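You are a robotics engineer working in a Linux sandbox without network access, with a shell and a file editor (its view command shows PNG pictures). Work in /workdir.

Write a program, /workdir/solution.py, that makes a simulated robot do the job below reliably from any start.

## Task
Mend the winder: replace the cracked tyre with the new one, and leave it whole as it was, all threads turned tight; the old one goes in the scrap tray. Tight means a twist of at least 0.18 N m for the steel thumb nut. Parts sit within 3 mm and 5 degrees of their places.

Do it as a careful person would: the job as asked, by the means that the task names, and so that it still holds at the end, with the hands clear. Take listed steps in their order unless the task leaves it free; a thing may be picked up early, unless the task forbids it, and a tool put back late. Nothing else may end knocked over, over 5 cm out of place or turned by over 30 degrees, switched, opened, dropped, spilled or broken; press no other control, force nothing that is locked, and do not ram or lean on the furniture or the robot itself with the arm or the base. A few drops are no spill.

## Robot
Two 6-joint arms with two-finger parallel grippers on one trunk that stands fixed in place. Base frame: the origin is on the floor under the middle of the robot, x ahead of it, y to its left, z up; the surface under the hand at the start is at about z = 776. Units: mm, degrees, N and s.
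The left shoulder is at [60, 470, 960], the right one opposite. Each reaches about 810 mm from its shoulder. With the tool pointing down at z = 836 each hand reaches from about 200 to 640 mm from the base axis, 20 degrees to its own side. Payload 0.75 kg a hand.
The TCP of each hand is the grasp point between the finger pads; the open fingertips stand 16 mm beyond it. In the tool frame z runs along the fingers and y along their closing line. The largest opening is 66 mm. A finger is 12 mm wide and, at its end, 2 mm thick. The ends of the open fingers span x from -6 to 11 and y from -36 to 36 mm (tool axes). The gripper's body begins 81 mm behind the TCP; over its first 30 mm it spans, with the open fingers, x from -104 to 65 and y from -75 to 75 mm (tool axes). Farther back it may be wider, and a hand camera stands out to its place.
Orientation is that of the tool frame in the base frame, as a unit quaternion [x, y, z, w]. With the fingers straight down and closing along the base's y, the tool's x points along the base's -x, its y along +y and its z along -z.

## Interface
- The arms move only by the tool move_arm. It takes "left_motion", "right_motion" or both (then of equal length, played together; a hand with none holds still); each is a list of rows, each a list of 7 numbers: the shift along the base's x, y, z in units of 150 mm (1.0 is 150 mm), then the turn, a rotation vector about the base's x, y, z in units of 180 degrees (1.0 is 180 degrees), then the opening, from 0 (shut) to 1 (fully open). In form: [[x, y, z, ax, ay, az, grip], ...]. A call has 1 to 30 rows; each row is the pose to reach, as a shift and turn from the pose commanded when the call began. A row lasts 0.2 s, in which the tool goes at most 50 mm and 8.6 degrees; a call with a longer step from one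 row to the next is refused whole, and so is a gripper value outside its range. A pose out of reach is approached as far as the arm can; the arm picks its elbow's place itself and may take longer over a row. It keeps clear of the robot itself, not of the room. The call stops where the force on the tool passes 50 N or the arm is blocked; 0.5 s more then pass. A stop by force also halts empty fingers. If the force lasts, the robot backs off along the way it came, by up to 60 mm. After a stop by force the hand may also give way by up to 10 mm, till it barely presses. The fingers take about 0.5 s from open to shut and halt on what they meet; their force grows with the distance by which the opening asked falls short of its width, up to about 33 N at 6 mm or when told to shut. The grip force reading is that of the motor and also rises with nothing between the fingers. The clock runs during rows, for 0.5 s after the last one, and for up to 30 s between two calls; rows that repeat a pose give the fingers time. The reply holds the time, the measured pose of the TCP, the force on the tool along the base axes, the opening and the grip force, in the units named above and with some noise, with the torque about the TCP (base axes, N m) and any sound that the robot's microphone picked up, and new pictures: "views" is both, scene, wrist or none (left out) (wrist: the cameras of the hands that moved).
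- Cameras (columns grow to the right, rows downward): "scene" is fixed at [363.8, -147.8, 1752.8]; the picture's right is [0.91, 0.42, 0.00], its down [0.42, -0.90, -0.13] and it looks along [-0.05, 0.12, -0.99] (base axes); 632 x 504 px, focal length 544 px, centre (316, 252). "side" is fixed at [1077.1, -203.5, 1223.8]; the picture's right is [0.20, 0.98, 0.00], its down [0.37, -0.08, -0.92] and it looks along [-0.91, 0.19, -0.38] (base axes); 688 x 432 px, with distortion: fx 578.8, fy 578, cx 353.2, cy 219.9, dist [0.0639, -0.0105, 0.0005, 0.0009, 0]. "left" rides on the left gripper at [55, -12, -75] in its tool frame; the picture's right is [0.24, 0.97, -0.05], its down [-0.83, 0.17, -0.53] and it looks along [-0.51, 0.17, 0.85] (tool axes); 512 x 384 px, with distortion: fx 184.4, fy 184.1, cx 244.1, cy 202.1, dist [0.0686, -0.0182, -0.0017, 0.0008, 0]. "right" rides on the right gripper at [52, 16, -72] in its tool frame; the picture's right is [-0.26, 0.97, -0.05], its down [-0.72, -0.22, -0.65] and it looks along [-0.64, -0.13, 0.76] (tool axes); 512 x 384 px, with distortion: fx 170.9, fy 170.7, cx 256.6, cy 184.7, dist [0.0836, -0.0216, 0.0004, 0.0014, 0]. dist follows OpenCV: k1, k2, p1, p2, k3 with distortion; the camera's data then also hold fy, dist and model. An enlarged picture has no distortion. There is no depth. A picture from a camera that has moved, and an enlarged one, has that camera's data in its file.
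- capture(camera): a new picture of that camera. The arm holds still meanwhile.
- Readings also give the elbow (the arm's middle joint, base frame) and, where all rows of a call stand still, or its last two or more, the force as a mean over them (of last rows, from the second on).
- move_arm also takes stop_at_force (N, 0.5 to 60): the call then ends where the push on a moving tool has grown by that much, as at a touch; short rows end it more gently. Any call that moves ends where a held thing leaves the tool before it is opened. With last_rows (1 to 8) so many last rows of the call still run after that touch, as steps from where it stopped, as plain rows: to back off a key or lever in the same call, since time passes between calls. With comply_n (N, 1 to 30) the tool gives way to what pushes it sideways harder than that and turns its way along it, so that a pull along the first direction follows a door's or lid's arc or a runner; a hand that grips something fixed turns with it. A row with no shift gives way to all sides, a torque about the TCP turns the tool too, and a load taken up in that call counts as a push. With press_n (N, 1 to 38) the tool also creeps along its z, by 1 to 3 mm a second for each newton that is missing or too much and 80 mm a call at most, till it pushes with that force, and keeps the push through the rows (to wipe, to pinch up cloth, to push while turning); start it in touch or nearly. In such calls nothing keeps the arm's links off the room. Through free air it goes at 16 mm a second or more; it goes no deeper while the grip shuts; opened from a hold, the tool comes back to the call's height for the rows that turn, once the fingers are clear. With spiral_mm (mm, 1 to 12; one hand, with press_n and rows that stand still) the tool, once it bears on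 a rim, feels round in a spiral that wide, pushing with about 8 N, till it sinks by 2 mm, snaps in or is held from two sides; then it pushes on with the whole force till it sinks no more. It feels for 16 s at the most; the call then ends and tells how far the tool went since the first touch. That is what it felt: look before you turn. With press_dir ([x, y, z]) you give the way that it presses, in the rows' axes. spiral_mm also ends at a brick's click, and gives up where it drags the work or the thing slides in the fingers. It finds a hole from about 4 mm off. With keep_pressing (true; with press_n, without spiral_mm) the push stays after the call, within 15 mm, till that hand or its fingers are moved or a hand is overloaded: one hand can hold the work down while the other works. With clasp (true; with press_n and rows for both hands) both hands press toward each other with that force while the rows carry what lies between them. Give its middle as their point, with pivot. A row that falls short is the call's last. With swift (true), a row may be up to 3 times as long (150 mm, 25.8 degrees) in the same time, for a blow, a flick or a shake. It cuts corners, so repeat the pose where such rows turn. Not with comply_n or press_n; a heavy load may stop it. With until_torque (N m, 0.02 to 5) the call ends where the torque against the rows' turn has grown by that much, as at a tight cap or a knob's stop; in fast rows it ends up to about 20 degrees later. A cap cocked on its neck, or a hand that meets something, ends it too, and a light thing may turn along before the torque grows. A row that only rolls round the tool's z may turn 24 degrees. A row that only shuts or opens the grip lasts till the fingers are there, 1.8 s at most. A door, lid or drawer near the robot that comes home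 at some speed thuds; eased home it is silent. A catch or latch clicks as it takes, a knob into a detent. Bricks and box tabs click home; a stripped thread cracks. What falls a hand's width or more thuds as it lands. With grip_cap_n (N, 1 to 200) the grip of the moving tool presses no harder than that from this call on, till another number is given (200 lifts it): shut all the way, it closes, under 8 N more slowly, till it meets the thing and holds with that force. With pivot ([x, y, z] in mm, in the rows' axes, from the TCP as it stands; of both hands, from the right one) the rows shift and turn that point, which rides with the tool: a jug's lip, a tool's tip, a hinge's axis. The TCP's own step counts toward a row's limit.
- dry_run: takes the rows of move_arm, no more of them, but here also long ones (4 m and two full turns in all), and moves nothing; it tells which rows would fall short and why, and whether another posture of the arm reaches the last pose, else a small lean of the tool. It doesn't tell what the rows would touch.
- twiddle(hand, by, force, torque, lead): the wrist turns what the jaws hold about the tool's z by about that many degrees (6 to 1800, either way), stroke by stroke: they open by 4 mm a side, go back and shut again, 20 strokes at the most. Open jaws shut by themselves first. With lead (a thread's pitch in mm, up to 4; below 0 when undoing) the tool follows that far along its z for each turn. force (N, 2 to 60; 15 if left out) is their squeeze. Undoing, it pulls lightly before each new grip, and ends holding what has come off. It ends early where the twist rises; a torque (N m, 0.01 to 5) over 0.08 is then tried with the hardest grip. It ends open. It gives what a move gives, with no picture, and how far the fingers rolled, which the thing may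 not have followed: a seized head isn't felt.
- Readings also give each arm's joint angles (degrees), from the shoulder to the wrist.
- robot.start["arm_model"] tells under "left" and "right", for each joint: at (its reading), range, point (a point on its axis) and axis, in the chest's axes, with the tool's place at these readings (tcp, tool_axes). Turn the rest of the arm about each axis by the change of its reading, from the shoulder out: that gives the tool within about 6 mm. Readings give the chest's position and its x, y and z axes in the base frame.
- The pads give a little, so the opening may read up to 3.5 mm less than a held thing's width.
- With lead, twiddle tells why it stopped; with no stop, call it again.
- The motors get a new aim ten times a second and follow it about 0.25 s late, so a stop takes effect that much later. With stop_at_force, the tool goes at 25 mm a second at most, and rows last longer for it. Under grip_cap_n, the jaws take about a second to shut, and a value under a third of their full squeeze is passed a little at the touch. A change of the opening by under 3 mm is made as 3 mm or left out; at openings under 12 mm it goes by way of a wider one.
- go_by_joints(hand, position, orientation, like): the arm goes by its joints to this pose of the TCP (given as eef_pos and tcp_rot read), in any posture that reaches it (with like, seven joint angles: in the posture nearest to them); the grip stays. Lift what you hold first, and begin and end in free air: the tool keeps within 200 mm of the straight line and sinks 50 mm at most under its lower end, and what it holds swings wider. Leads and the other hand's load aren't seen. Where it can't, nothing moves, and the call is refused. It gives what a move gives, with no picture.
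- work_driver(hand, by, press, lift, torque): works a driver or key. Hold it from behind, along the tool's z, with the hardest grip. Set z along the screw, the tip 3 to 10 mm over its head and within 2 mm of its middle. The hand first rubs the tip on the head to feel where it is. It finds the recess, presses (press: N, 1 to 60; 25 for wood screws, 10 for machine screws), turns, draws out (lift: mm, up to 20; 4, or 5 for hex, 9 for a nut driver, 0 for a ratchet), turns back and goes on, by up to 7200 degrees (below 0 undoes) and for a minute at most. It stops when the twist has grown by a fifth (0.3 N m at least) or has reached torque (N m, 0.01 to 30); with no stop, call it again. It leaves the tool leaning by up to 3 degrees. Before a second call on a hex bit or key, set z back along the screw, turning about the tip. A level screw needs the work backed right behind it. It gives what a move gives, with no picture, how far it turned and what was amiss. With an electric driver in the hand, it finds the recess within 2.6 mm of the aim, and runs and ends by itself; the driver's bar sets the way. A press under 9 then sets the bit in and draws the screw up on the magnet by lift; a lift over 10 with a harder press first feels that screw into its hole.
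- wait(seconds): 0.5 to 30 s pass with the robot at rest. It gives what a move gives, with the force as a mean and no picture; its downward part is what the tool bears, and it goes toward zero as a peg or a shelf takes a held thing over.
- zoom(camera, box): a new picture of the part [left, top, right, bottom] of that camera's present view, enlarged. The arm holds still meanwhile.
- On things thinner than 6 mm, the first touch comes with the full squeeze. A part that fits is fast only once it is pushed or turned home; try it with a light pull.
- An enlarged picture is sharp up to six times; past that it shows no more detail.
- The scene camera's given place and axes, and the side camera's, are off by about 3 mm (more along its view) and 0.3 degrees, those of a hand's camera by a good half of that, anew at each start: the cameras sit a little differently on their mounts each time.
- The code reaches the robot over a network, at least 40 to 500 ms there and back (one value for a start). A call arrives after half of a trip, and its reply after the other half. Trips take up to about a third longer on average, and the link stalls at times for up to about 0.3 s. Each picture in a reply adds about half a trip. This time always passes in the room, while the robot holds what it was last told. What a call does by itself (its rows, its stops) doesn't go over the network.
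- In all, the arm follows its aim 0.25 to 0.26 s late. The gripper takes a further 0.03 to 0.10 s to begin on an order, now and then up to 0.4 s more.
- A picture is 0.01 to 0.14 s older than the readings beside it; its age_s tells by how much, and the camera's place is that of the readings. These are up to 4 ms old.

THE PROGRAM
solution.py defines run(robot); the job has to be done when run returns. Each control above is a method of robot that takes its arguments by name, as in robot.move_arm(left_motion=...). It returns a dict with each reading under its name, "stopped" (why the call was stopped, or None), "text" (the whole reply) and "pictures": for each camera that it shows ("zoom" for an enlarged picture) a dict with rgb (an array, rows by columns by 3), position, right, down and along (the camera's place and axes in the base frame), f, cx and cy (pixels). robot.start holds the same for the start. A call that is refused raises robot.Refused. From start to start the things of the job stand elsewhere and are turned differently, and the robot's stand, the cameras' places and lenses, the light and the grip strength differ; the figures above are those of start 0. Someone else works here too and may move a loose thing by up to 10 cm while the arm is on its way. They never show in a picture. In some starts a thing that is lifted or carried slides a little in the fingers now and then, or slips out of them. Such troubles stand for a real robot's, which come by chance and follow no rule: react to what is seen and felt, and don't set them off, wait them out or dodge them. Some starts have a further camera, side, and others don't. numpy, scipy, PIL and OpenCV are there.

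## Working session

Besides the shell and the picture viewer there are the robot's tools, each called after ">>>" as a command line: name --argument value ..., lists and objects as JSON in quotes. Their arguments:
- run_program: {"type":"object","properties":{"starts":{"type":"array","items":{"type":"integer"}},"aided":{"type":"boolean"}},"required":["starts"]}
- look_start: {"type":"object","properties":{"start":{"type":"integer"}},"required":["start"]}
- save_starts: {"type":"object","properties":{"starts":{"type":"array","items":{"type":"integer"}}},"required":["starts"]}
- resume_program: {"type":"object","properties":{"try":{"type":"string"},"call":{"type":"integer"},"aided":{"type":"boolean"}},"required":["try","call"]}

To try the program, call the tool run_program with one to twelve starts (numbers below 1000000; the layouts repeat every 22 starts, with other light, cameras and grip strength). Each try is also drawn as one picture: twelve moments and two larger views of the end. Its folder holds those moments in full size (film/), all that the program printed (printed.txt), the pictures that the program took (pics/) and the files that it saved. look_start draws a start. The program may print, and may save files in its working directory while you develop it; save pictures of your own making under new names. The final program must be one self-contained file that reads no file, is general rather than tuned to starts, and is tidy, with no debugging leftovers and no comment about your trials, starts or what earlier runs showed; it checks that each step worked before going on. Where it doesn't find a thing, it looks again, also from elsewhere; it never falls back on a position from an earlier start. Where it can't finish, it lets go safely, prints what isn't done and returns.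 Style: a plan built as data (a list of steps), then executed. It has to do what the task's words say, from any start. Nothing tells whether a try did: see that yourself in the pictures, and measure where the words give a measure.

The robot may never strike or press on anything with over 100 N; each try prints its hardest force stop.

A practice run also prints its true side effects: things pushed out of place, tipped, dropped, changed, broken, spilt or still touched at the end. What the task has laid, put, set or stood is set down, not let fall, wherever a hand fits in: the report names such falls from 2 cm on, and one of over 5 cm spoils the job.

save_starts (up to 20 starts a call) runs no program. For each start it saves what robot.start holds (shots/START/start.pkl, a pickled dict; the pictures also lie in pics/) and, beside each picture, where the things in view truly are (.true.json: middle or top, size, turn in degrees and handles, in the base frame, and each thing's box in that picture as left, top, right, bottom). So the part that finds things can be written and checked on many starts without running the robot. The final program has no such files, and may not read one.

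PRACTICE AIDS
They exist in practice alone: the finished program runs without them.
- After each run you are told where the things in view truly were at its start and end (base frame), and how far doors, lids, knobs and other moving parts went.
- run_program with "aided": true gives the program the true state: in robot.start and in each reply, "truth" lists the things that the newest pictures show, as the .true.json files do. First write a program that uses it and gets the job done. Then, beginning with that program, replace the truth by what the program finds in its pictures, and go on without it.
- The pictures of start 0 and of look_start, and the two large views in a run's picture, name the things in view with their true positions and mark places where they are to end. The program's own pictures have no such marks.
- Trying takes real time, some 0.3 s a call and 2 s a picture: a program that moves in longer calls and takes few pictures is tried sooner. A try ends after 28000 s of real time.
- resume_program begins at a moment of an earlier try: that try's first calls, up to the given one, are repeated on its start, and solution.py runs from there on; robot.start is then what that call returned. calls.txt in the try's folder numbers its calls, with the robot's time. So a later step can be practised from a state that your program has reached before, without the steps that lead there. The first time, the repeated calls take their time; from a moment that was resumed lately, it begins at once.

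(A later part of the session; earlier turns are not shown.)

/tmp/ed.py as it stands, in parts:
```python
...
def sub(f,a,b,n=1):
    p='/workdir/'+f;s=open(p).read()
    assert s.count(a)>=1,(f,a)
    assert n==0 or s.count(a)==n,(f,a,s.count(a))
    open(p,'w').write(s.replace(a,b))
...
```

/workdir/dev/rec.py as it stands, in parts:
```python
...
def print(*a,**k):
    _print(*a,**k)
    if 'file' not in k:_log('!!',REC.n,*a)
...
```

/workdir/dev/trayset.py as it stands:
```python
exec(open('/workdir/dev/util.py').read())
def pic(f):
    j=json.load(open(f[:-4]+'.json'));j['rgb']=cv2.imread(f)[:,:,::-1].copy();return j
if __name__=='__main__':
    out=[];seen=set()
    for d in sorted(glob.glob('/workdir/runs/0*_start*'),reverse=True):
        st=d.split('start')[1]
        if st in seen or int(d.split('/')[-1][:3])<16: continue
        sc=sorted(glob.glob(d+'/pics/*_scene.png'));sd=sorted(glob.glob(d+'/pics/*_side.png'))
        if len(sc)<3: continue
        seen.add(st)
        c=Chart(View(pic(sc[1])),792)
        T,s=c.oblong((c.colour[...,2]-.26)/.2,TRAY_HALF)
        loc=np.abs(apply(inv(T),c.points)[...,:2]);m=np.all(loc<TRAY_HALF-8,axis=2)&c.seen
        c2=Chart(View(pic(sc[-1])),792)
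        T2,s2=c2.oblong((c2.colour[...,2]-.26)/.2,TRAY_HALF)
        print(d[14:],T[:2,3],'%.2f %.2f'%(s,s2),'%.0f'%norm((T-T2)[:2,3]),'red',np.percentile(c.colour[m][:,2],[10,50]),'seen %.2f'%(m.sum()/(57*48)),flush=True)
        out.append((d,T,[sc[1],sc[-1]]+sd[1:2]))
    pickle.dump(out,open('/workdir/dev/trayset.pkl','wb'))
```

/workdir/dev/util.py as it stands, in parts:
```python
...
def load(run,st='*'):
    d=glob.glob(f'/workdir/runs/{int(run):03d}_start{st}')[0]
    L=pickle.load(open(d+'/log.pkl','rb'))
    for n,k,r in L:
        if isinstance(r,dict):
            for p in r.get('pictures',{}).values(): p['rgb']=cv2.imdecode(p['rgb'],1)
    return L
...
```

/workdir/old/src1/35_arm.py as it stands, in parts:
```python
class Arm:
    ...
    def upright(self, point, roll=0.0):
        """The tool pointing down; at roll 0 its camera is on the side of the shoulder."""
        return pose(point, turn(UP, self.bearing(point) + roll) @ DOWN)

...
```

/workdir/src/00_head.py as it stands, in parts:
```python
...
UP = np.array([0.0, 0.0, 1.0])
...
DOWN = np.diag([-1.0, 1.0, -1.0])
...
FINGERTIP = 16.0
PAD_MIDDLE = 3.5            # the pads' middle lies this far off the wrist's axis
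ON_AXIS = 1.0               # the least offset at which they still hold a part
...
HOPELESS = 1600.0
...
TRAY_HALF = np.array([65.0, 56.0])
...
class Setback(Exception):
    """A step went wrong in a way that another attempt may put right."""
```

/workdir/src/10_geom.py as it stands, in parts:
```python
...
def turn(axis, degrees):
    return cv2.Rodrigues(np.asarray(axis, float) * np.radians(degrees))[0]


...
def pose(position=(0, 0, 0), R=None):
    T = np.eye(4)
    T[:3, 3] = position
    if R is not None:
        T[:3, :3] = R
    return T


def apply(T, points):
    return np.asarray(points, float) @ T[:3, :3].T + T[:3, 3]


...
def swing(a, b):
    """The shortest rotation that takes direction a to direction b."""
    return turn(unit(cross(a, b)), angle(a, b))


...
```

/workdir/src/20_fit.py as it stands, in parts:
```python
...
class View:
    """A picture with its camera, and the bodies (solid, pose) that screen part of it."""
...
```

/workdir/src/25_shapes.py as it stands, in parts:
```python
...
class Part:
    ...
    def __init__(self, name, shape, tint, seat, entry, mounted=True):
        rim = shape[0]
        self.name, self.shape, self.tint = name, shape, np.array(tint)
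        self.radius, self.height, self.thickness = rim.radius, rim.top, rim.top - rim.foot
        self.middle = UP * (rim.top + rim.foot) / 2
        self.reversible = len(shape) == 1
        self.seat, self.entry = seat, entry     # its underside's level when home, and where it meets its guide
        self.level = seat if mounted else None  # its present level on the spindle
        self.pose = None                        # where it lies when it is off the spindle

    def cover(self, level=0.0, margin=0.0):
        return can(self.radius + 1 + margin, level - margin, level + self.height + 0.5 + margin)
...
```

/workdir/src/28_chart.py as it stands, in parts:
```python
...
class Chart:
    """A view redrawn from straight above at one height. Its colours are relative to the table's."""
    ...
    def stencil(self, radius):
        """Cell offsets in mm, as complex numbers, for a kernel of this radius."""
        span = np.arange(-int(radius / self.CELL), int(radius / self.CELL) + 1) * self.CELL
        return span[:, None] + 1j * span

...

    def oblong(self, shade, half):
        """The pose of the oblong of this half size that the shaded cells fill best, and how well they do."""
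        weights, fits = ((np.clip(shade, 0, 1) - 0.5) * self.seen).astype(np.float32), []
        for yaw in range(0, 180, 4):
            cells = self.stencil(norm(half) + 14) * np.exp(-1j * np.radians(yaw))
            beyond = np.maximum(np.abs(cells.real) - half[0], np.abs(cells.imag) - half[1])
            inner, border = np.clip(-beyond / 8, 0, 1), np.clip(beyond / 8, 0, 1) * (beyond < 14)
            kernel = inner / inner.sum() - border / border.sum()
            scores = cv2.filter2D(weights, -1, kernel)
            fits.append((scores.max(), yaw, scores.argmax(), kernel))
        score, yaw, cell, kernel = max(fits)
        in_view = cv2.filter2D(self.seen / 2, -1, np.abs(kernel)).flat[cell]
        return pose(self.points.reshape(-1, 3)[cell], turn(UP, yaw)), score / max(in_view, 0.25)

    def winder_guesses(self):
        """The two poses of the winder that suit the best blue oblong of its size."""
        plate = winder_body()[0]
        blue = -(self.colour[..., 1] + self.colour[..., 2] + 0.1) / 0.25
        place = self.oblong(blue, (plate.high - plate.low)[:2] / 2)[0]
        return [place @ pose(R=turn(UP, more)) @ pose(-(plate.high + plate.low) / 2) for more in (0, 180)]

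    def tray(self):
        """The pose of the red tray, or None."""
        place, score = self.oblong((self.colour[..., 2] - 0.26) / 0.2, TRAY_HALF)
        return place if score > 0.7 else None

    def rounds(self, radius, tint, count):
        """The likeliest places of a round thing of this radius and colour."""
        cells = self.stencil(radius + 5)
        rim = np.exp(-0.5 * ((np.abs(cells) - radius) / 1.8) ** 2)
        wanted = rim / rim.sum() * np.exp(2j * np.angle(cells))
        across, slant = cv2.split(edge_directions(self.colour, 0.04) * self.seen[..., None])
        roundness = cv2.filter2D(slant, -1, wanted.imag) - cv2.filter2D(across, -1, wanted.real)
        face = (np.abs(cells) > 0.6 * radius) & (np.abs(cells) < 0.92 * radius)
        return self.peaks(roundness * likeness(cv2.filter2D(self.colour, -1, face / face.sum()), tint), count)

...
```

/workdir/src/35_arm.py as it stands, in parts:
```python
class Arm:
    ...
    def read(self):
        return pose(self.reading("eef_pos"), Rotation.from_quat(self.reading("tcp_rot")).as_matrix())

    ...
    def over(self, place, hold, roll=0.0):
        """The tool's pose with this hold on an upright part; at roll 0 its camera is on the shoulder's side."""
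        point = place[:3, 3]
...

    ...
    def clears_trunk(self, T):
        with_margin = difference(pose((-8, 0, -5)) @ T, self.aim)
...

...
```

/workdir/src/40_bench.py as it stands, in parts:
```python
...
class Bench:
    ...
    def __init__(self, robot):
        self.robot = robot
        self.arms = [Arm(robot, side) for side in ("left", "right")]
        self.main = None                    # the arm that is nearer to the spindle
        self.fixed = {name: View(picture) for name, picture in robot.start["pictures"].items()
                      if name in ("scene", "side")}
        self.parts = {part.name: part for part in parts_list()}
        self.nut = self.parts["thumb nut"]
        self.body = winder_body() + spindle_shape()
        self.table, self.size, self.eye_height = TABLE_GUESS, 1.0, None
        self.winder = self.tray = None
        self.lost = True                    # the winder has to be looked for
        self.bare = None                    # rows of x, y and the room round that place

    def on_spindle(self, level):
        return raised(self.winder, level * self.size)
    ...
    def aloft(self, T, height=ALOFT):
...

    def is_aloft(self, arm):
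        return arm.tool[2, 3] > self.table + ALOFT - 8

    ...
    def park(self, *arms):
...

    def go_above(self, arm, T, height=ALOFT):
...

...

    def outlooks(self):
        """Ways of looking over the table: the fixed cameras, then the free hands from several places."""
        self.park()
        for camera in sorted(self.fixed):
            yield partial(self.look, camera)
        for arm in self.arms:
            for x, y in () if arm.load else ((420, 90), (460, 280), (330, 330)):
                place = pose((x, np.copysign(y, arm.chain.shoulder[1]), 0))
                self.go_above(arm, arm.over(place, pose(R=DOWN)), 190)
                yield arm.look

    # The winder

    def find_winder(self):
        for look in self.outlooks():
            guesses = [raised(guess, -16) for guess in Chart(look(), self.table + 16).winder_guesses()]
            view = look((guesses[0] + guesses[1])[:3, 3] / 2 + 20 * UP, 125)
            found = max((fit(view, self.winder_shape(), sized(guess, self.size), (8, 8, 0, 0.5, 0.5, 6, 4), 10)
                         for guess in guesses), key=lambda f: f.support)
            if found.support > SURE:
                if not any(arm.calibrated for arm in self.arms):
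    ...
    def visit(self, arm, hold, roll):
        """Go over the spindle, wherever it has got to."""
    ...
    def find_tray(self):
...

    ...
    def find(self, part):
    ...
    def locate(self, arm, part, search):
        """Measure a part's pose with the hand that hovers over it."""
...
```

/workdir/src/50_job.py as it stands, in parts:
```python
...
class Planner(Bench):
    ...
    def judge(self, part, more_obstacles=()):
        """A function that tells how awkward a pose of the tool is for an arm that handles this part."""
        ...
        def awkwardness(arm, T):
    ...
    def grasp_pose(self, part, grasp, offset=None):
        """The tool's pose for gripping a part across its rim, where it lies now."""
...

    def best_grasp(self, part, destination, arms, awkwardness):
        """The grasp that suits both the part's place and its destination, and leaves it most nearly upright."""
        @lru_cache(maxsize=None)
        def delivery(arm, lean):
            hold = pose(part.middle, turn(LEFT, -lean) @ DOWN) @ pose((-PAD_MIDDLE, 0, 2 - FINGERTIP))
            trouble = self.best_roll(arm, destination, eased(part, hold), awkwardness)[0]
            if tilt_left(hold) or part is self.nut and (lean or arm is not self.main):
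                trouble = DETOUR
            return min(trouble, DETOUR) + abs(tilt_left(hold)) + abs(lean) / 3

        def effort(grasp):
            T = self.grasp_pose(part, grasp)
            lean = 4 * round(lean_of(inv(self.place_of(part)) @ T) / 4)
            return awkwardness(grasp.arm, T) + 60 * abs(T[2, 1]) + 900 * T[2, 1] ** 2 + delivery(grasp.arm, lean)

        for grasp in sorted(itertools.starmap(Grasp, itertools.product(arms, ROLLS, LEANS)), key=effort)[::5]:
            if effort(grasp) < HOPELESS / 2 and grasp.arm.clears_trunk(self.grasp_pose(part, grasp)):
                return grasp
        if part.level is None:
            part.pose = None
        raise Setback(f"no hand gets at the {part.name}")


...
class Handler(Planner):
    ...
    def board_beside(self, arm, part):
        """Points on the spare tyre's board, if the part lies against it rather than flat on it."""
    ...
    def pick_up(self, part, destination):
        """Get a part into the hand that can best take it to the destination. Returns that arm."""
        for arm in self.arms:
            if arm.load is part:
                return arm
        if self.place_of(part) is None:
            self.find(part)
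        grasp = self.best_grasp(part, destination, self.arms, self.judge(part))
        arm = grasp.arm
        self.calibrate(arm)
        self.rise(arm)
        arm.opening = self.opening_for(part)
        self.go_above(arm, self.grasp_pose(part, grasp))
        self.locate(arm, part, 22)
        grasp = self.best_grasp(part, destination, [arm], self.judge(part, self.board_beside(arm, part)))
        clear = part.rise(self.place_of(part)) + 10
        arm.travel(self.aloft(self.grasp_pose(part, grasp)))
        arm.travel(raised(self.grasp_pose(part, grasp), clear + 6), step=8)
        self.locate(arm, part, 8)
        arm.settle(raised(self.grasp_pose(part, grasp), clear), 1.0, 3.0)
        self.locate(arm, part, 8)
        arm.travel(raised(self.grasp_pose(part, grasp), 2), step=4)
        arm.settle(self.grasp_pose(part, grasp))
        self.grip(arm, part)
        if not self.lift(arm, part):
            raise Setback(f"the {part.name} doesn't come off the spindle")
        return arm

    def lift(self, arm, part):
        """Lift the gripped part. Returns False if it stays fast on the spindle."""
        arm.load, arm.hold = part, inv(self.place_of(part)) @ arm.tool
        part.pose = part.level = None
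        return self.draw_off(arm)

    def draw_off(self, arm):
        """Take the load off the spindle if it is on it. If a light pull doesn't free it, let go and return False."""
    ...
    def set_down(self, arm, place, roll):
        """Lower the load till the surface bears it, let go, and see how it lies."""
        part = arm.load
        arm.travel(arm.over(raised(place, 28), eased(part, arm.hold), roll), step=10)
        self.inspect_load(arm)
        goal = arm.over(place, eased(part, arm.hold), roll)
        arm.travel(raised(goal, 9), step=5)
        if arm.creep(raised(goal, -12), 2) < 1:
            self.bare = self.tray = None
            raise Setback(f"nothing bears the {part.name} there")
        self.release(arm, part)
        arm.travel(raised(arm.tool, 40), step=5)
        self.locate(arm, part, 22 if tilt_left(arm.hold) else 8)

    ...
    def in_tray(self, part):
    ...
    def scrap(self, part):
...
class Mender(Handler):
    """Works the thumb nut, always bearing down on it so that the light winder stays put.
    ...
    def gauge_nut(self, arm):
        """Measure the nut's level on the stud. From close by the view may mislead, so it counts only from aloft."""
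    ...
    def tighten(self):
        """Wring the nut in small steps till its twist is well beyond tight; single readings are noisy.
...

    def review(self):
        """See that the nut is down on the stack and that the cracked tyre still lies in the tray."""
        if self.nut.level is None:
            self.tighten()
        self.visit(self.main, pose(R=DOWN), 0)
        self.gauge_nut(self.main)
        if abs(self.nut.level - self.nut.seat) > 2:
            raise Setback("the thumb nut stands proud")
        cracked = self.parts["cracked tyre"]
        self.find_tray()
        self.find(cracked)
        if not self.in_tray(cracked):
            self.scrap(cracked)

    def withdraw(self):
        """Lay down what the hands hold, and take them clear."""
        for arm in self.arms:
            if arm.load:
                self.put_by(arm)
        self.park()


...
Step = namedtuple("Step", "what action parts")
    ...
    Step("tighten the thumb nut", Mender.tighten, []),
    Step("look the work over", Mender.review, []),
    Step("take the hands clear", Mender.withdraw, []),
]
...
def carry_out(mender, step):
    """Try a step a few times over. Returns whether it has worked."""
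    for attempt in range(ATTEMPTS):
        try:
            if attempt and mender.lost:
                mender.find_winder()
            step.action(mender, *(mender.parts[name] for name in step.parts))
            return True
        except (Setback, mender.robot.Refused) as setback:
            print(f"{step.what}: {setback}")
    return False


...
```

```bash
cd /workdir && cat dev/ed.py && python3 - <<'E'
exec(open('/workdir/dev/ed.py').read())
f='src/28_chart.py'
s=open(f).read()
a=s.index('    def oblong(');b=s.index('    def winder_guesses(')
s=s[:a]+'''    def oblong(self, shade, half):
        """The pose of the oblong of this half size that the shaded cells fill best, and how well they do."""
        def summed(values, kernel):
            return cv2.filter2D((values * self.seen).astype(np.float32), -1, kernel, borderType=cv2.BORDER_CONSTANT)

        shade, fits = np.clip(shade, 0, 1), []
        for yaw in range(0, 180, 4):
            cells = self.stencil(norm(half) + 14) * np.exp(-1j * np.radians(yaw))
            beyond = np.maximum(np.abs(cells.real) - half[0], np.abs(cells.imag) - half[1])
            zones = [zone / zone.sum() for zone in ((-beyond).clip(0, 8), beyond.clip(0, 8) * (beyond < 14))]
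            scores = summed(shade - 0.5, zones[0] - zones[1])
            fits.append((scores.max(), yaw, scores.argmax(), zones))
        _, yaw, cell, zones = max(fits)
        inner, border = (summed(shade, zone).flat[cell] / max(summed(1, zone).flat[cell], 0.25) for zone in zones)
        return pose(self.points.reshape(-1, 3)[cell], turn(UP, yaw)), inner - border

'''+s[b:]
a=s.index('    def tray(');b=s.index('    def rounds(')
s=s[:a]+'''    def tray(self):
        """The pose of the tray, which is the reddest broad thing, or None. A tyre in it doesn't matter."""
        red = ndimage.grey_closing(self.colour[..., 2] * self.seen, 9)
        place, score = self.oblong((red / max(cv2.blur(red, (13, 13)).max(), 0.4) - 0.5) / 0.3, TRAY_HALF)
        return place if score > 0.65 and abs(place[1, 3]) < 500 else None

'''+s[b:]
open(f,'w').write(s)

f='src/40_bench.py'
s=open(f).read()
a=s.index('    def outlooks(');b=s.index('    # The winder\n')
s=s[:a]+'''    def outlooks(self):
        """Ways of looking over the table: the fixed cameras, then the free hands from several places.

        When a step keeps failing, the ways that have misled it come last.
        """
        ways = sorted(self.fixed) + [(arm, x, np.copysign(y, arm.chain.shoulder[1])) for arm in self.arms
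                                     for x, y in ((420, 90), (460, 280), (330, 330)) if not arm.load]
        first = self.setbacks // 4
        for way in ways[first:] + ways[:first]:
            if way in self.fixed:
                self.park()
                yield partial(self.look, way)
            else:
                arm, x, y = way
                self.go_above(arm, arm.over(pose((x, y, 0)), pose(R=DOWN)), 190)
                yield arm.look

'''+s[b:]
open(f,'w').write(s)
sub(f,'''        self.bare = None                    # rows of x, y and the room round that place
''','''        self.bare = None                    # rows of x, y and the room round that place
        self.setbacks = 0                   # in the present step
''')
sub(f,'''    def is_aloft(self, arm):''','''    def lookout(self, T):
        """A pose aloft over this one, with the hand swung at the wrist to point at the same spot."""
        wrist = apply(self.aloft(T), -HAND_LENGTH * UP)
        return pose(wrist, swing(T[:3, 2], T[:3, 3] - wrist) @ T[:3, :3]) @ pose(HAND_LENGTH * UP)

    def is_aloft(self, arm):''')
sub('src/00_head.py','''PAD_MIDDLE = 3.5 ''','''HAND_LENGTH = 180.0
PAD_MIDDLE = 3.5 ''')
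f='src/50_job.py'
sub(f,'''        self.go_above(arm, self.grasp_pose(part, grasp))
        self.locate(arm, part, 22)
        grasp = self.best_grasp(part, destination, [arm], self.judge(part, self.board_beside(arm, part)))
''','''        self.go_above(arm, self.lookout(self.grasp_pose(part, grasp)))
        self.locate(arm, part, 22)
        grasp = self.best_grasp(part, destination, [arm], self.judge(part, self.board_beside(arm, part)), failed)
''')
sub(f,'''        grasp = self.best_grasp(part, destination, self.arms, self.judge(part))
''','''        failed = part.attempts
        grasp = self.best_grasp(part, destination, self.arms, self.judge(part), failed)
''')
sub(f,'''    def best_grasp(self, part, destination, arms, awkwardness):
        """The grasp that suits both the part's place and its destination, and leaves it most nearly upright."""
''','''    def best_grasp(self, part, destination, arms, awkwardness, failed):
        """The grasp that suits the part's place and destination, leaves it upright and is unlike the failed ones."""
''')
sub(f,'''            return awkwardness(grasp.arm, T) + 60 * abs(T[2, 1]) + 900 * T[2, 1] ** 2 + delivery(grasp.arm, lean)
''','''            cant = 60 * abs(T[2, 1]) + 900 * T[2, 1] ** 2
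            repeats = sum(norm((T - other)[:3, 3]) < 20 and norm((T - other)[:3, :3]) < 0.8 for other in failed)
            return awkwardness(grasp.arm, T) + cant + 5 * repeats ** 2 + delivery(grasp.arm, lean)
''')
sub(f,'''            if effort(grasp) < HOPELESS / 2 and grasp.arm.clears_trunk(self.grasp_pose(part, grasp)):
                return grasp
''','''            if effort(grasp) < HOPELESS / 2 and grasp.arm.clears_trunk(self.grasp_pose(part, grasp)):
                part.attempts = failed + [self.grasp_pose(part, grasp)]
                return grasp
''')
sub(f,'''        part.pose = part.level = None
        return self.draw_off(arm)
''','''        part.pose, part.level, part.attempts = None, None, []
        return self.draw_off(arm)
''')
sub(f,'''> 25:
            self.tray = None
            raise''','''> 25:
            raise''')
s=open(f).read()
a=s.index('    def review(');b=s.index('    def withdraw(')
s=s[:a]+'''    def check_nut(self):
        if self.nut.level is None:
            self.tighten()
        self.visit(self.main, pose(R=DOWN), 0)
        self.gauge_nut(self.main)
        if abs(self.nut.level - self.nut.seat) > 2:
            raise Setback("the thumb nut stands proud")

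    def check_scrap(self, part):
        """Scrap the part anew if it has left the tray."""
        if not any(arm.load for arm in self.arms):
            self.find_tray()
            self.find(part)
            if self.in_tray(part):
                return
        self.scrap(part)

'''+s[b:]
open(f,'w').write(s)
sub(f,'''    Step("look the work over", Mender.review, []),
''','''    Step("see that the thumb nut is down on the disc", Mender.check_nut, []),
    Step("see that the cracked tyre is still in the tray", Mender.check_scrap, ["cracked tyre"]),
''')
sub(f,'''        try:
            if attempt and mender.lost:''','''        mender.setbacks = attempt
        try:
            if attempt and mender.lost:''')
sub('src/25_shapes.py','''        self.pose = None                        # where it lies when it is off the spindle
''','''        self.pose = None                        # where it lies when it is off the spindle
        self.attempts = []                      # poses of the grasps chosen since it was last lifted
''')
E
./build.sh; cat src/30_chain.py; python3 - <<'E'
import pickle
s=pickle.load(open('/workdir/shots/0/start.pkl','rb'))
print(s['arm_model']['right'])
E
```

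```text
import re
def sub(f,a,b,n=1):
    p='/workdir/'+f;s=open(p).read()
    assert s.count(a)>=1,(f,a)
    assert n==0 or s.count(a)==n,(f,a,s.count(a))
    open(p,'w').write(s.replace(a,b))
def between(f,a,b,new):
    p='/workdir/'+f;s=open(p).read();i=s.index(a);j=s.index(b,i)
    open(p,'w').write(s[:i]+new+s[j:])


# ---------------------------------------------------------------- arms

TIPS = pose((0, 0, FINGERTIP))


class Chain:
    """An arm's kinematics, in the frame of its readings. Angles are in degrees."""
    JOINTS = [0, 1, 3, 4, 5, 6]
    WEIGHTS = np.array([1, 1, 1, 5, 5, 5.0])

    def __init__(self, start, side):
        model = start["arm_model"][side]
        chest = pose(start["chest position"], np.array(start["chest axes"], float).T)
        self.at = np.array(model["at"], float)[self.JOINTS]
        self.range = np.array(model["range"], float)[self.JOINTS]
        self.points = apply(chest, np.array(model["point"])[self.JOINTS])
        self.axes = unit(np.array(model["axis"], float)[self.JOINTS] @ chest[:3, :3].T)
        tool_axes = Rotation.from_matrix(np.array(model["tool_axes"], float).T).as_matrix()
        self.tool = chest @ pose(model["tcp"], tool_axes)
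        self.shoulder = self.points[1]
        self.stretch = norm(self.points[2] - self.shoulder) + norm(self.points[4] - self.points[2])
        self.roll_sense = np.sign(self.axes[5] @ self.tool[:3, 2])
        self.hand = norm(self.tool[:3, 3] - self.points[4])

    def forward(self, q):
        """The tool's pose and its Jacobian."""
        T, axes, points = np.eye(4), [], []
        for axis, point, degrees in zip(self.axes, self.points, q - self.at):
            axes.append(T[:3, :3] @ axis)
            points.append(apply(T, point))
            R = turn(axis, degrees)
            T = T @ pose(point - R @ point, R)
        T = T @ self.tool
        return T, np.vstack([np.radians(np.cross(axes, T[:3, 3] - points)).T, np.transpose(axes)])

    def inverse(self, T, q):
        q = np.array(q, float)
        for _ in range(40):
            now, J = self.forward(q)
            error = difference(T, now) * self.WEIGHTS
            if norm(error) < 0.005:
                break
            J = J * self.WEIGHTS[:, None]
            step = np.linalg.solve(J.T @ J + 1e-3 * np.eye(6), J.T @ error)
            q += step * min(1.0, 15 / np.abs(step).max())
        return q

    def small_step(self, q, change, stiffness, damping):
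        """The joints' moves for a small change of pose; a low stiffness lets the tool's turn give way."""
        weights = np.repeat([1.0, stiffness], 3)
        J = self.forward(q)[1] * weights[:, None]
        return np.linalg.solve(J.T @ J + np.diag(np.ones(6) * damping) ** 2, J.T @ (change * weights))

    def spare_reach(self, T):
        return self.stretch - norm(apply(T, (0, 0, -self.hand)) - self.shoulder)

    def wrist_angles(self, T):
        """Roughly how far this pose twists the forearm, bends the wrist and rolls it."""
        way = apply(T, (0, 0, -self.hand)) - self.shoulder
        level = unit((-way[1], way[0], 0))
        forearm = turn(level, np.degrees(np.arccos(min(norm(way) / self.stretch, 1)))) @ way
        hinge = cross(forearm, T[:3, 2])
        return angle(level, hinge), angle(forearm, T[:3, 2]), angle(hinge, T[:3, 1])

    def within_reach(self, T):
        """The pose, leaning outwards about the fingertips as far as the arm's length demands."""
        tips = pose(apply(T, (0, 0, FINGERTIP)))
        lean = tips @ pose(R=turn(unit(np.cross(tips[:3, 3] - self.shoulder, UP)), 0.25)) @ inv(tips)
        for _ in range(200):
            if self.spare_reach(T) > 5:
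                break
            T = lean @ T
        return T
{'at': [49.69, 4.09, 0.01, 78.48, 0.07, 98.07, 49.6], 'range': [[-175.0, 175.0], [-104.0, 70.0], [0.0, 0.0], [2.0, 178.0], [-175.0, 175.0], [-105.0, 126.0], [-175.0, 175.0]], 'point': [[60.0, -470.0, -48.0], [60.0, -470.0, 0.0], [60.0, -470.0, 0.0], [112.3, -408.4, 295.0], [240.6, -257.2, 320.8], [304.7, -181.5, 333.8], [303.9, -182.4, 229.0]], 'axis': [[0.0, 0.0, 1.0], [-0.7625, 0.6469, 0.0], [0.0, 0.0, 0.0], [-0.7625, 0.6469, 0.0], [0.6415, 0.7561, 0.1292], [-0.7626, 0.6468, 0.0012], [-0.0083, -0.0078, -0.9999]], 'slides': [False, False, False, False, False, False, False], 'tcp': [303.2, -183.1, 134.0], 'tool_axes': [[-1.0, -0.0008, 0.0075], [-0.0009, 1.0, -0.0078], [-0.0075, -0.0078, -0.9999]]}
```

```bash
cd /workdir && python3 - <<'E'
exec(open('/workdir/dev/ed.py').read())
sub('src/00_head.py','HAND_LENGTH = 180.0\n','')
sub('src/40_bench.py','def lookout(self, T):','def lookout(self, arm, T):')
sub('src/40_bench.py','HAND_LENGTH','arm.chain.hand',2)
sub('src/50_job.py','self.lookout(self','self.lookout(arm, self')
E
./build.sh
cat > /tmp/t3.py <<'E'
__name__='x'
exec(open('/workdir/dev/trayset.py').read())
S=pickle.load(open('/workdir/dev/trayset.pkl','rb'))
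_ob=Chart.oblong
def ob(s,*a):
    global LAST
    LAST=_ob(s,*a);return LAST
Chart.oblong=ob
R=[]
for d,T,fs in S:
    fs=list(fs)
    if '220011' in d: fs[1]=d+'/pics/585_scene.png'
    for i,f in enumerate(fs):
        c=Chart(View(pic(f)),792)
        c.tray();U,s=LAST
        e=norm((U-T)[:2,3]);s2=0;U2=T
        if i!=1:
            c.seen&=norm((c.points-T[:3,3])[...,:2],axis=2)>115
            c.tray();U2,s2=LAST
        R.append((i,d[14:],s,e,s2,U2[:2,3]))
for i in range(3):
    r=[x for x in R if x[0]==i]
    print('kind',i,len(r),'true score pct',np.percentile([x[2] for x in r],[0,5,50]))
    for x in sorted(r,key=lambda x:x[2])[:4]: print('   low',x[1],'%.2f e %.0f'%x[2:4])
    for x in sorted(r,key=lambda x:-x[3])[:4]: print('   err',x[1],'%.2f e %.0f'%x[2:4])
    for x in sorted(r,key=lambda x:-x[4])[:4*(i!=1)]: print('   false',x[1],'%.2f'%x[4],x[5])
E
time python3 /tmp/t3.py
```

```text
kind 0 103 true score pct [0.8  0.9  0.98]
   low 030_start238 0.80 e 0
   low 021_start18 0.83 e 0
   low 028_start128 0.86 e 0
   low 035_start341 0.87 e 2
   err 037_start198010 0.99 e 2
   err 036_start347 0.96 e 2
   err 035_start341 0.87 e 2
   err 035_start340 0.99 e 2
   false 037_start66004 0.62 [580. 550.]
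   false 036_start350 0.08 [ 466. -202.]
   false 035_start336 0.07 [ 340. -212.]
   false 028_start128 0.07 [414. -80.]
kind 1 103 true score pct [0.78 0.87 0.97]
   low 030_start238 0.78 e 0
   low 035_start341 0.80 e 2
   low 021_start18 0.81 e 0
   low 035_start333 0.84 e 6
   err 022_start21 0.99 e 8
   err 035_start335 0.97 e 7
   err 027_start120 0.98 e 7
   err 027_start110 0.95 e 7
kind 2 99 true score pct [0.   0.61 0.78]
   low 031_start232 0.00 e 489
   low 022_start15 0.00 e 256
   low 023_start7 0.16 e 64
   low 036_start349 0.46 e 46
   err 031_start232 0.00 e 489
   err 022_start15 0.00 e 256
   err 023_start7 0.16 e 64
   err 030_start240 0.75 e 49
   false 029_start226 0.75 [568. 538.]
   false 028_start124 0.66 [664. 558.]
   false 036_start345 0.51 [344. 346.]
   false 037_start22002 0.43 [306.  92.]
real	3m19.338s
user	3m43.370s
sys	0m3.959s
```

>>> run_program --starts '[22002,220011,238,176009]'

```text
start 22002: the program ran to its end; ended at 957 s after 599 calls; force stops 0; side effects: none; picture: runs/038_start22002/film.png
truly, at the start (base frame, mm): table bobbin winder middle [461.0, -22.0, 812.0], turned -104.0 degrees; new tyre middle [469.0, -190.0, 792.0], turned -176.0 degrees; brass clamp disc middle [458.0, -33.0, 832.0], turned -104.0 degrees; steel thumb nut middle [458.0, -33.0, 844.0], turned -104.0 degrees; cracked tyre middle [458.0, -33.0, 823.0], turned -104.0 degrees; scrap top [521.0, 194.0, 783.0], turned -106.0 degrees; scrap tray middle [521.0, 194.0, 791.0], turned -106.0 degrees; spare tyre board middle [472.0, -250.0, 783.0], turned -119.0 degrees
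truly, at the end (base frame, mm): table bobbin winder middle [452.0, -34.0, 812.0], turned -105.0 degrees; new tyre middle [450.0, -46.0, 823.0], turned -165.0 degrees; brass clamp disc middle [450.0, -45.0, 833.0], turned 153.0 degrees; steel thumb nut middle [390.0, -163.0, 786.0], turned -106.0 degrees; cracked tyre middle [523.0, 193.0, 788.0], turned -84.0 degrees; scrap top [522.0, 193.0, 783.0], turned -106.0 degrees; paper ball middle [476.0, 723.0, 790.0], turned -45.0 degrees; spare tyre board middle [469.0, -245.0, 783.0], turned -117.0 degrees; tailors chalk middle [600.0, -712.0, 783.0], turned -107.0 degrees; steel ruler middle [657.0, -423.0, 779.0], turned 121.0 degrees
put the clamp disc back: the clamp disc is not where it was
put the clamp disc back: the clamp disc is not where it was
put the clamp disc back: the clamp disc is not where it was
put the clamp disc back: the clamp disc is not where it was
put the clamp disc back: the clamp disc is not where it was
screw the thumb nut on: the thumb nut is not where it was
screw the thumb nut on: the thumb nut is not where it was
screw the thumb nut on: the thumb nut is not where it was
screw the thumb nut on: the thumb nut is not where it was
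screw the thumb nut on: the thumb nut is not where it was
screw the thumb nut on: the thumb nut is not where it was
screw the thumb nut on: the thumb nut is not where it was
screw the thumb nut on: the thumb nut is not where it was
screw the thumb nut on: the thumb nut is not where it was
screw the thumb nut on: the thumb nut is not where it was
Not done: screw the thumb nut on; keep the winder in its place; tighten the thumb nut; see that the thumb nut is down on the disc; see that the cracked tyre is still in the tray

start 220011: the program ran to its end; ended at 787 s after 529 calls; force stops 0; side effects: none; picture: runs/038_start220011/film.png
truly, at the start (base frame, mm): table bobbin winder middle [405.0, -138.0, 823.0], turned -99.0 degrees; new tyre middle [461.0, 95.0, 802.0], turned -138.0 degrees; brass clamp disc middle [403.0, -150.0, 844.0], turned -99.0 degrees; steel thumb nut middle [403.0, -150.0, 856.0], turned -99.0 degrees; cracked tyre middle [403.0, -150.0, 834.0], turned -99.0 degrees; scrap top [403.0, -350.0, 793.0], turned -79.0 degrees; spare tyre board middle [493.0, 65.0, 793.0], turned -80.0 degrees; scrap tray middle [403.0, -350.0, 800.0], turned -79.0 degrees
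truly, at the end (base frame, mm): table bobbin winder middle [395.0, -148.0, 823.0], turned -101.0 degrees; new tyre middle [393.0, -160.0, 834.0], turned -131.0 degrees; brass clamp disc middle [393.0, -160.0, 844.0], turned -111.0 degrees; steel thumb nut middle [392.0, -160.0, 855.0], turned -146.0 degrees; cracked tyre middle [407.0, -346.0, 799.0], turned -127.0 degrees; scrap top [402.0, -343.0, 793.0], turned -79.0 degrees; paper ball middle [317.0, 599.0, 802.0], turned -40.0 degrees; scrap tray middle [402.0, -343.0, 800.0], turned -79.0 degrees; steel ruler middle [602.0, -525.0, 790.0], turned 126.0 degrees; tailors chalk middle [533.0, -745.0, 793.0], turned -45.0 degrees
The thumb nut holds 0.35 N m.
The winder is mended.

start 238: the program ran to its end; ended at 689 s after 556 calls; force stops 0; side effects: none; picture: runs/038_start238/film.png
truly, at the start (base frame, mm): table bobbin winder middle [446.0, 44.0, 817.0], turned -121.0 degrees; new tyre middle [402.0, 277.0, 796.0], turned 123.0 degrees; brass clamp disc middle [440.0, 33.0, 838.0], turned -121.0 degrees; steel thumb nut middle [440.0, 33.0, 849.0], turned -121.0 degrees; cracked tyre middle [440.0, 33.0, 828.0], turned -121.0 degrees; scrap top [396.0, -143.0, 787.0], turned -124.0 degrees; scrap tray middle [396.0, -143.0, 794.0], turned -124.0 degrees; spare tyre board middle [396.0, 276.0, 787.0], turned -92.0 degrees; steel washer middle [683.0, -14.0, 785.0], turned 120.0 degrees; steel ruler middle [597.0, -353.0, 783.0], turned 128.0 degrees
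truly, at the end (base frame, mm): table bobbin winder middle [439.0, 50.0, 817.0], turned -128.0 degrees; new tyre middle [432.0, 40.0, 828.0], turned 66.0 degrees; brass clamp disc middle [432.0, 40.0, 838.0], turned -176.0 degrees; steel thumb nut middle [432.0, 41.0, 849.0], turned 3.0 degrees; cracked tyre middle [392.0, -149.0, 792.0], turned -138.0 degrees; scrap top [397.0, -142.0, 787.0], turned -124.0 degrees; spare tyre board middle [396.0, 276.0, 787.0], turned -92.0 degrees; tailors chalk middle [635.0, -573.0, 786.0], turned -62.0 degrees; steel ruler middle [597.0, -353.0, 783.0], turned 128.0 degrees; dotted cloth strip middle [543.0, -791.0, 784.0], its own corners [[501.0, -890.0, 784.0], [569.0, -893.0, 784.0], [581.0, -693.0, 784.0], [512.0, -691.0, 784.0]], 100% lying open; scrap tray middle [397.0, -142.0, 794.0], turned -124.0 degrees
The thumb nut holds 0.33 N m.
The winder is mended.

start 176009: the program ran to its end; ended at 668 s after 556 calls; force stops 0; side effects: none; picture: runs/038_start176009/film.png
truly, at the start (base frame, mm): table bobbin winder middle [425.0, -26.0, 823.0], turned -88.0 degrees; new tyre middle [550.0, 206.0, 795.0], turned -166.0 degrees; brass clamp disc middle [426.0, -38.0, 843.0], turned -88.0 degrees; steel thumb nut middle [426.0, -38.0, 854.0], turned -88.0 degrees; cracked tyre middle [426.0, -38.0, 834.0], turned -88.0 degrees; scrap top [418.0, -258.0, 794.0], turned -112.0 degrees; scrap tray middle [418.0, -258.0, 800.0], turned -112.0 degrees; spare tyre board middle [473.0, 222.0, 794.0], turned 103.0 degrees
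truly, at the end (base frame, mm): 
put the clamp disc back: the clamp disc is not where it was
The thumb nut holds 0.29 N m.
The winder is mended.
```

```bash
cd /workdir && awk '/^== 5 /,0' runs/038_start22002/trace.txt | grep -E 'recognise|best_grasp|!!|==|set_grip' | cut -c1-170 | head -130; cat dev/fv.py
```

```text
== 5 put the clamp disc back call 345
 346 best_grasp right (104, -24) clamp disc [-71.8 -10.    6.6] tilt [-25.6   9.9] 29 []
 349    fit#105 recognise 0.83 0.71 n121 moved [-8.1 -4.6 -3.6] [1.  1.2 0.3]
 349 recognise clamp disc (array([369.1, -58.2, 784.8]), '27', '0.85 0.75') []
!! 349 put the clamp disc back: the clamp disc is not where it was
 353    fit#106 recognise 0.34 0.17 n121 moved [-9.4  0.5  8.7] [-1.3  4.9  0. ]
 353 recognise clamp disc None []
 354    fit#107 recognise 0.38 0.14 n128 moved [ 3.9 -1.4 -2.7] [-3.3  0.1 -0. ]
 354 recognise clamp disc (array([382.4, -55.3, 786.8]), '29', '0.80 0.71') []
 355 best_grasp right (-72, 32) clamp disc [-61.7  -8.9  11.9] tilt [-26.6   6.8] 29 []
 358    fit#108 recognise 0.84 0.62 n101 moved [-22.2  -7.2  -5.7] [-2.1  1.5 -1.4]
 358 recognise clamp disc (array([368.3, -62. , 781.4]), '28', '0.83 0.78') []
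!! 358 put the clamp disc back: the clamp disc is not where it was
 362    fit#109 recognise 0.34 0.18 n123 moved [-9.5  0.6  8.1] [-0.4  5.2 -0. ]
 362 recognise clamp disc None []
 363    fit#110 recognise 0.39 0.18 n126 moved [ 4.  -1.4 -3.1] [-2.  -0.6  0. ]
 363 recognise clamp disc (array([382.4, -55.3, 786.8]), '29', '0.80 0.70') []
 364 best_grasp right (112, -24) clamp disc [-61.7  -8.9  11.9] tilt [-26.6   6.8] 29 []
 367    fit#111 recognise 0.83 0.74 n117 moved [-19.7  -4.4  -3.7] [-1.8  1.9 -1.3]
 367 recognise clamp disc (array([369.5, -58.3, 784.4]), '27', '0.83 0.76') []
!! 367 put the clamp disc back: the clamp disc is not where it was
 371    fit#112 recognise 0.32 0.16 n125 moved [-9.5  0.6  7.6] [-1.6  4.6  0. ]
 371 recognise clamp disc None []
 372    fit#113 recognise 0.39 0.16 n128 moved [ 4.  -1.6 -2.2] [-7.4  0.8 -0. ]
 372 recognise clamp disc (array([382.4, -55.4, 786.5]), '29', '0.79 0.71') []
 373 best_grasp right (-72, 32) clamp disc [-61.7  -8.9  11.9] tilt [-26.6   6.8] 29 []
 376    fit#114 recognise 0.84 0.66 n100 moved [-22.   -7.9  -5.9] [-2.8  0.7 -1.6]
 376 recognise clamp disc (array([368.5, -62.4, 781.8]), '31', '0.85 0.70') []
!! 376 put the clamp disc back: the clamp disc is not where it was
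 380    fit#115 recognise 0.43 0.16 n97 moved [ 1.4 -4.8 -6.4] [ 2.1 -0.4 -0. ]
 380 recognise clamp disc None []
 381    fit#116 recognise 0.17 0.07 n97 moved [ 0.5 -0.7 -1.2] [-4.7 -4.8  0. ]
 381 recognise clamp disc None []
 382    fit#117 recognise 0.23 0.10 n97 moved [ 0.7 -1.3 -1. ] [-5.3 -5.1 -0. ]
 382 recognise clamp disc None []
 383    fit#118 recognise 0.46 0.20 n97 moved [1.1 2.7 0.2] [ 1.   0.3 -0. ]
 383 recognise clamp disc None []
 384    fit#119 recognise 0.21 0.07 n101 moved [-4.1 -3.5  1.7] [-1.9 -1.2  0. ]
 384 recognise clamp disc None []
 385    fit#120 recognise 0.21 0.07 n96 moved [-10.2 -12.3   5.1] [-1.4 -0.9 -0. ]
 385 recognise clamp disc None []
 386    fit#121 recognise 0.36 0.19 n100 moved [ -6.1 -12.6  -2.2] [1.5 2.5 0. ]
 386 recognise clamp disc None []
 387    fit#122 recognise 0.30 0.08 n102 moved [ 7.1 13.3  4.9] [ 3.   2.2 -0.1]
 387 recognise clamp disc None []
 388    fit#123 recognise 0.41 0.20 n99 moved [ 5.6 10.7 10. ] [ 0.7  0.4 -0. ]
 388 recognise clamp disc None []
 389    fit#124 recognise 0.28 0.10 n94 moved [ 11.    5.7 -16.1] [-2.8 -6.1  0.2]
 389 recognise clamp disc None []
 390    fit#125 recognise 0.26 0.09 n96 moved [ 0.2 -0.3 -1. ] [-1.5 -3.6 -0. ]
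 390 recognise clamp disc None []
 394    fit#126 recognise 0.36 0.18 n118 moved [-2.9  1.   2.6] [ 9.6  3.  -0.1]
 394 recognise clamp disc None []
 395    fit#127 recognise 0.35 0.10 n124 moved [ 5.8 -5.7  1.6] [-11.7  -0.4  -0.4]
 395 recognise clamp disc (array([383.9, -54.5, 791.6]), '30', '0.77 0.71') []
 396 best_grasp right (112, -28) clamp disc [-63.2  -7.2  12.4] tilt [-28.5   5.3] 30 []
 401    fit#128 recognise 0.83 0.75 n121 moved [-19.6  -8.1  -4.6] [-3.1  4.1 -2.4]
 401 recognise clamp disc (array([369.1, -60.4, 783.9]), '27', '0.84 0.76') []
!! 401 put the clamp disc back: the clamp disc is not where it was
 405    fit#129 recognise 0.42 0.11 n97 moved [ 1.1 -3.5 -7.1] [ 1.6  0.6 -0. ]
 405 recognise clamp disc None []
 406    fit#130 recognise 0.18 0.10 n96 moved [ 0.6 -0.7 -1. ] [-2.9 -6.6  0.1]
 406 recognise clamp disc None []
 407    fit#131 recognise 0.19 0.09 n101 moved [ 0.2 -2.  -1. ] [-0.8 -1.8  0. ]
 407 recognise clamp disc None []
 408    fit#132 recognise 0.44 0.17 n97 moved [1.8 1.7 0.9] [ 1.   0.2 -0. ]
 408 recognise clamp disc None []
 409    fit#133 recognise 0.21 0.06 n99 moved [-3.1 -4.2  3. ] [-5.8 -2.3  0. ]
 409 recognise clamp disc None []
 410    fit#134 recognise 0.22 0.11 n97 moved [ -9.6 -12.3   5.5] [ 1.9 -1.7  0. ]
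 410 recognise clamp disc None []
 411    fit#135 recognise 0.38 0.16 n96 moved [ -5.9 -14.5  -3.1] [-2.1 -1.3  0. ]
 411 recognise clamp disc None []
 412    fit#136 recognise 0.34 0.09 n103 moved [ 8.2 13.2  6.6] [ 3.5  2.8 -0.1]
 412 recognise clamp disc None []
 413    fit#137 recognise 0.42 0.22 n99 moved [ 4.3 10.   9.9] [ 0.9  0.5 -0. ]
 413 recognise clamp disc None []
 414    fit#138 recognise 0.30 0.11 n98 moved [ 11.2   6.  -13.5] [ 3.5 -4.8  0. ]
 414 recognise clamp disc None []
 415    fit#139 recognise 0.25 0.07 n95 moved [ 0.4 -0.9 -0.6] [-4.4 -2.8 -0.1]
 415 recognise clamp disc None []
 419    fit#140 recognise 0.35 0.18 n122 moved [-10.3   2.4  -9.4] [-1.9 -6.7 -0.1]
 419 recognise clamp disc None []
 420    fit#141 recognise 0.35 0.10 n123 moved [ 5.6 -4.6  2.6] [-11.5  -1.9  -0.3]
 420 recognise clamp disc (array([383.6, -54. , 791.7]), '30', '0.76 0.68') []
 421 best_grasp right (-72, -4) clamp disc [-63.5  -6.7  12.4] tilt [-28.5   5.1] 30 []
 426    fit#142 recognise 0.84 0.74 n123 moved [-7.9 -2.5  0.1] [-2.9  3.3 -2. ]
 426 recognise clamp disc (array([376.3, -52. , 793.2]), '28', '0.84 0.74') []
 428 best_grasp right (-72, -4) clamp disc [-70.8  -8.7   8.5] tilt [-25.4   8.6] 28 []
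 431    fit#143 recognise 0.76 0.63 n114 moved [-0.3  0.3 -0.5] [-0.8 -0.1 -0.4]
 431 recognise clamp disc (array([376. , -52. , 791.8]), '18', '0.80 0.70') []
 433    fit#144 recognise 0.82 0.68 n120 moved [-1.4  1.9 -1. ] [  4.6 -16.7   6.1]
 433 recognise clamp disc (array([373.5, -50.9, 789.8]), '29', '0.83 0.71') []
 437 set_grip r [-71.2  -7.8  22.7] tilt [-3.7  1. ] j6 63 F[11.1 12.1  4.1] tw 0.07 w 35.5 sp 84 33.2
 485 set_grip r [ 4.9 -5.7 65.3] tilt [-15.6  27. ] j6 78 F[12.5  6.8  0. ] tw -0.05 w 49.6 sp 48 0.1
== 6 screw the thumb nut on call 488
 489 best_grasp right (0, 0) thumb nut [ -69.1 -116.8   -2.5] tilt [-0.2  0.6] 1 []
 493    fit#156 recognise 0.60 0.56 n124 moved [ -4.6   1.4 -12. ] [ 1.4  1.6 -0. ]
 493 recognise thumb nut (array([ 384.9, -160.1,  774.6]), '1', '0.60 0.57') []
!! 493 screw the thumb nut on: the thumb nut is not where it was
 496    fit#157 recognise 0.26 0.07 n127 moved [0.2 1.6 0.9] [ 1.2 -0.2  0. ]
 496 recognise thumb nut None []
 497    fit#158 recognise 0.65 0.53 n142 moved [ 0.3 -0.  -5.7] [1.7 0.3 0. ]
 497 recognise thumb nut (array([ 395.1, -162.3,  783.9]), '1', '0.66 0.53') []
 498 best_grasp right (40, 0) thumb nut [ -60.8 -114.     3.4] tilt [-0.  -1.2] 1 []
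 500    fit#159 recognise 0.56 0.36 n130 moved [-13.   -2.9 -15.3] [-5.7  2.7  0.1]
 500 recognise thumb nut (array([ 385.1, -159.1,  774.8]), '1', '0.59 0.43') []
!! 500 screw the thumb nut on: the thumb nut is not where it was
 503    fit#160 recognise 0.26 0.08 n127 moved [0.3 1.6 0.8] [ 1.8 -0.5  0. ]
 503 recognise thumb nut None []
 504    fit#161 recognise 0.65 0.53 n142 moved [ 0.3 -0.  -5.7] [1.7 0.3 0. ]
 504 recognise thumb nut (array([ 394.8, -162.7,  782.9]), '1', '0.67 0.56') []
 505 best_grasp right (-40, 0) thumb nut [ -60.8 -114.1    3.3] tilt [-0.3 -0.9] 1 []
 507    fit#162 recognise 0.56 0.46 n123 moved [-12.3  -1.5 -18.2] [-0.3  0.9 -0. ]
 507 recognise thumb nut (array([ 385.3, -159.8,  774.2]), '1', '0.56 0.46') []
!! 507 screw the thumb nut on: the thumb nut is not where it was
 510    fit#163 recognise 0.26 0.07 n129 moved [0.3 1.6 0.8] [ 1.8 -0.7 -0. ]
 510 recognise thumb nut None []
 511    fit#164 recognise 0.65 0.53 n142 moved [ 0.3 -0.  -5.7] [1.7 0.3 0. ]
 511 recognise thumb nut (array([ 394.9, -162.7,  783. ]), '1', '0.65 0.54') []
 512 best_grasp right (80, 0) thumb nut [ -60.7 -114.     3.3] tilt [-0.4 -0.9] 1 []
 515    fit#165 recognise 0.58 0.50 n131 moved [-12.3  -1.9 -17.4] [-4.8 -0.8 -0. ]
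 515 recognise thumb nut (array([ 384.8, -158.8,  773.8]), '1', '0.63 0.55') []
!! 515 screw the thumb nut on: the thumb nut is not where it was
 519    fit#166 recognise 0.61 0.38 n153 moved [-16.7   4.3  -2. ] [-1. -2. -0.]
 519 recognise thumb nut (array([ 395.1, -164.1,  783.1]), '1', '0.70 0.47') []
 520 best_grasp right (0, 0) thumb nut [ -48.8 -125.5    3.3] tilt [-0.7  0.4] 1 []
 522    fit#167 recognise 0.59 0.49 n123 moved [-23.7  11.5 -17.9] [ 1.3  2.3 -0. ]
 522 recognise thumb nut (array([ 386. , -158.4,  774.1]), '2', '0.60 0.50') []
!! 522 screw the thumb nut on: the thumb nut is not where it was
# fv.py run fit# fit# ... : draws recorded fits
import sys;sys.path.insert(0,'/workdir/dev')
from util import *
import util
def solid(t):
    s=object.__new__(getattr(util,t[0]));s.__dict__.update(t[1]);return s
_C={}
def fits(run):
    if run not in _C:_C[run]=pickle.load(open(f'/workdir/runs/{run}/fits.pkl','rb'))
    return _C[run]
def getfit(run,i):
    f=dict(fits(run)[i]);v=object.__new__(View);v.__dict__.update(f['view']);v.rgb=cv2.imdecode(v.png,1)
    v.smooth=cv2.GaussianBlur(v.rgb.astype(np.float32),(0,0),.8);v.screens=[(solid(s),w) for s,w in v.screens]
    f['view']=v;f['solids']=[solid(s) for s in f['solids']];return f
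if __name__=='__main__':
    ims=[];raw=False
    for a in sys.argv[1:]:
        if a=='raw':raw=not raw
        elif 'start' in a:run=a
        else:
            f=getfit(run,int(a));ims.append(draw(f['view'],[] if raw else [(f['solids'],f['pose'])],2,f"{run} #{a} {f['who']} {f['support']:.2f}"))
    c=1 if len(ims)==1 else 2 if len(ims)<5 else 3 if len(ims)<10 else 4
    sheet(ims,c,min(1000,1500//c))
```

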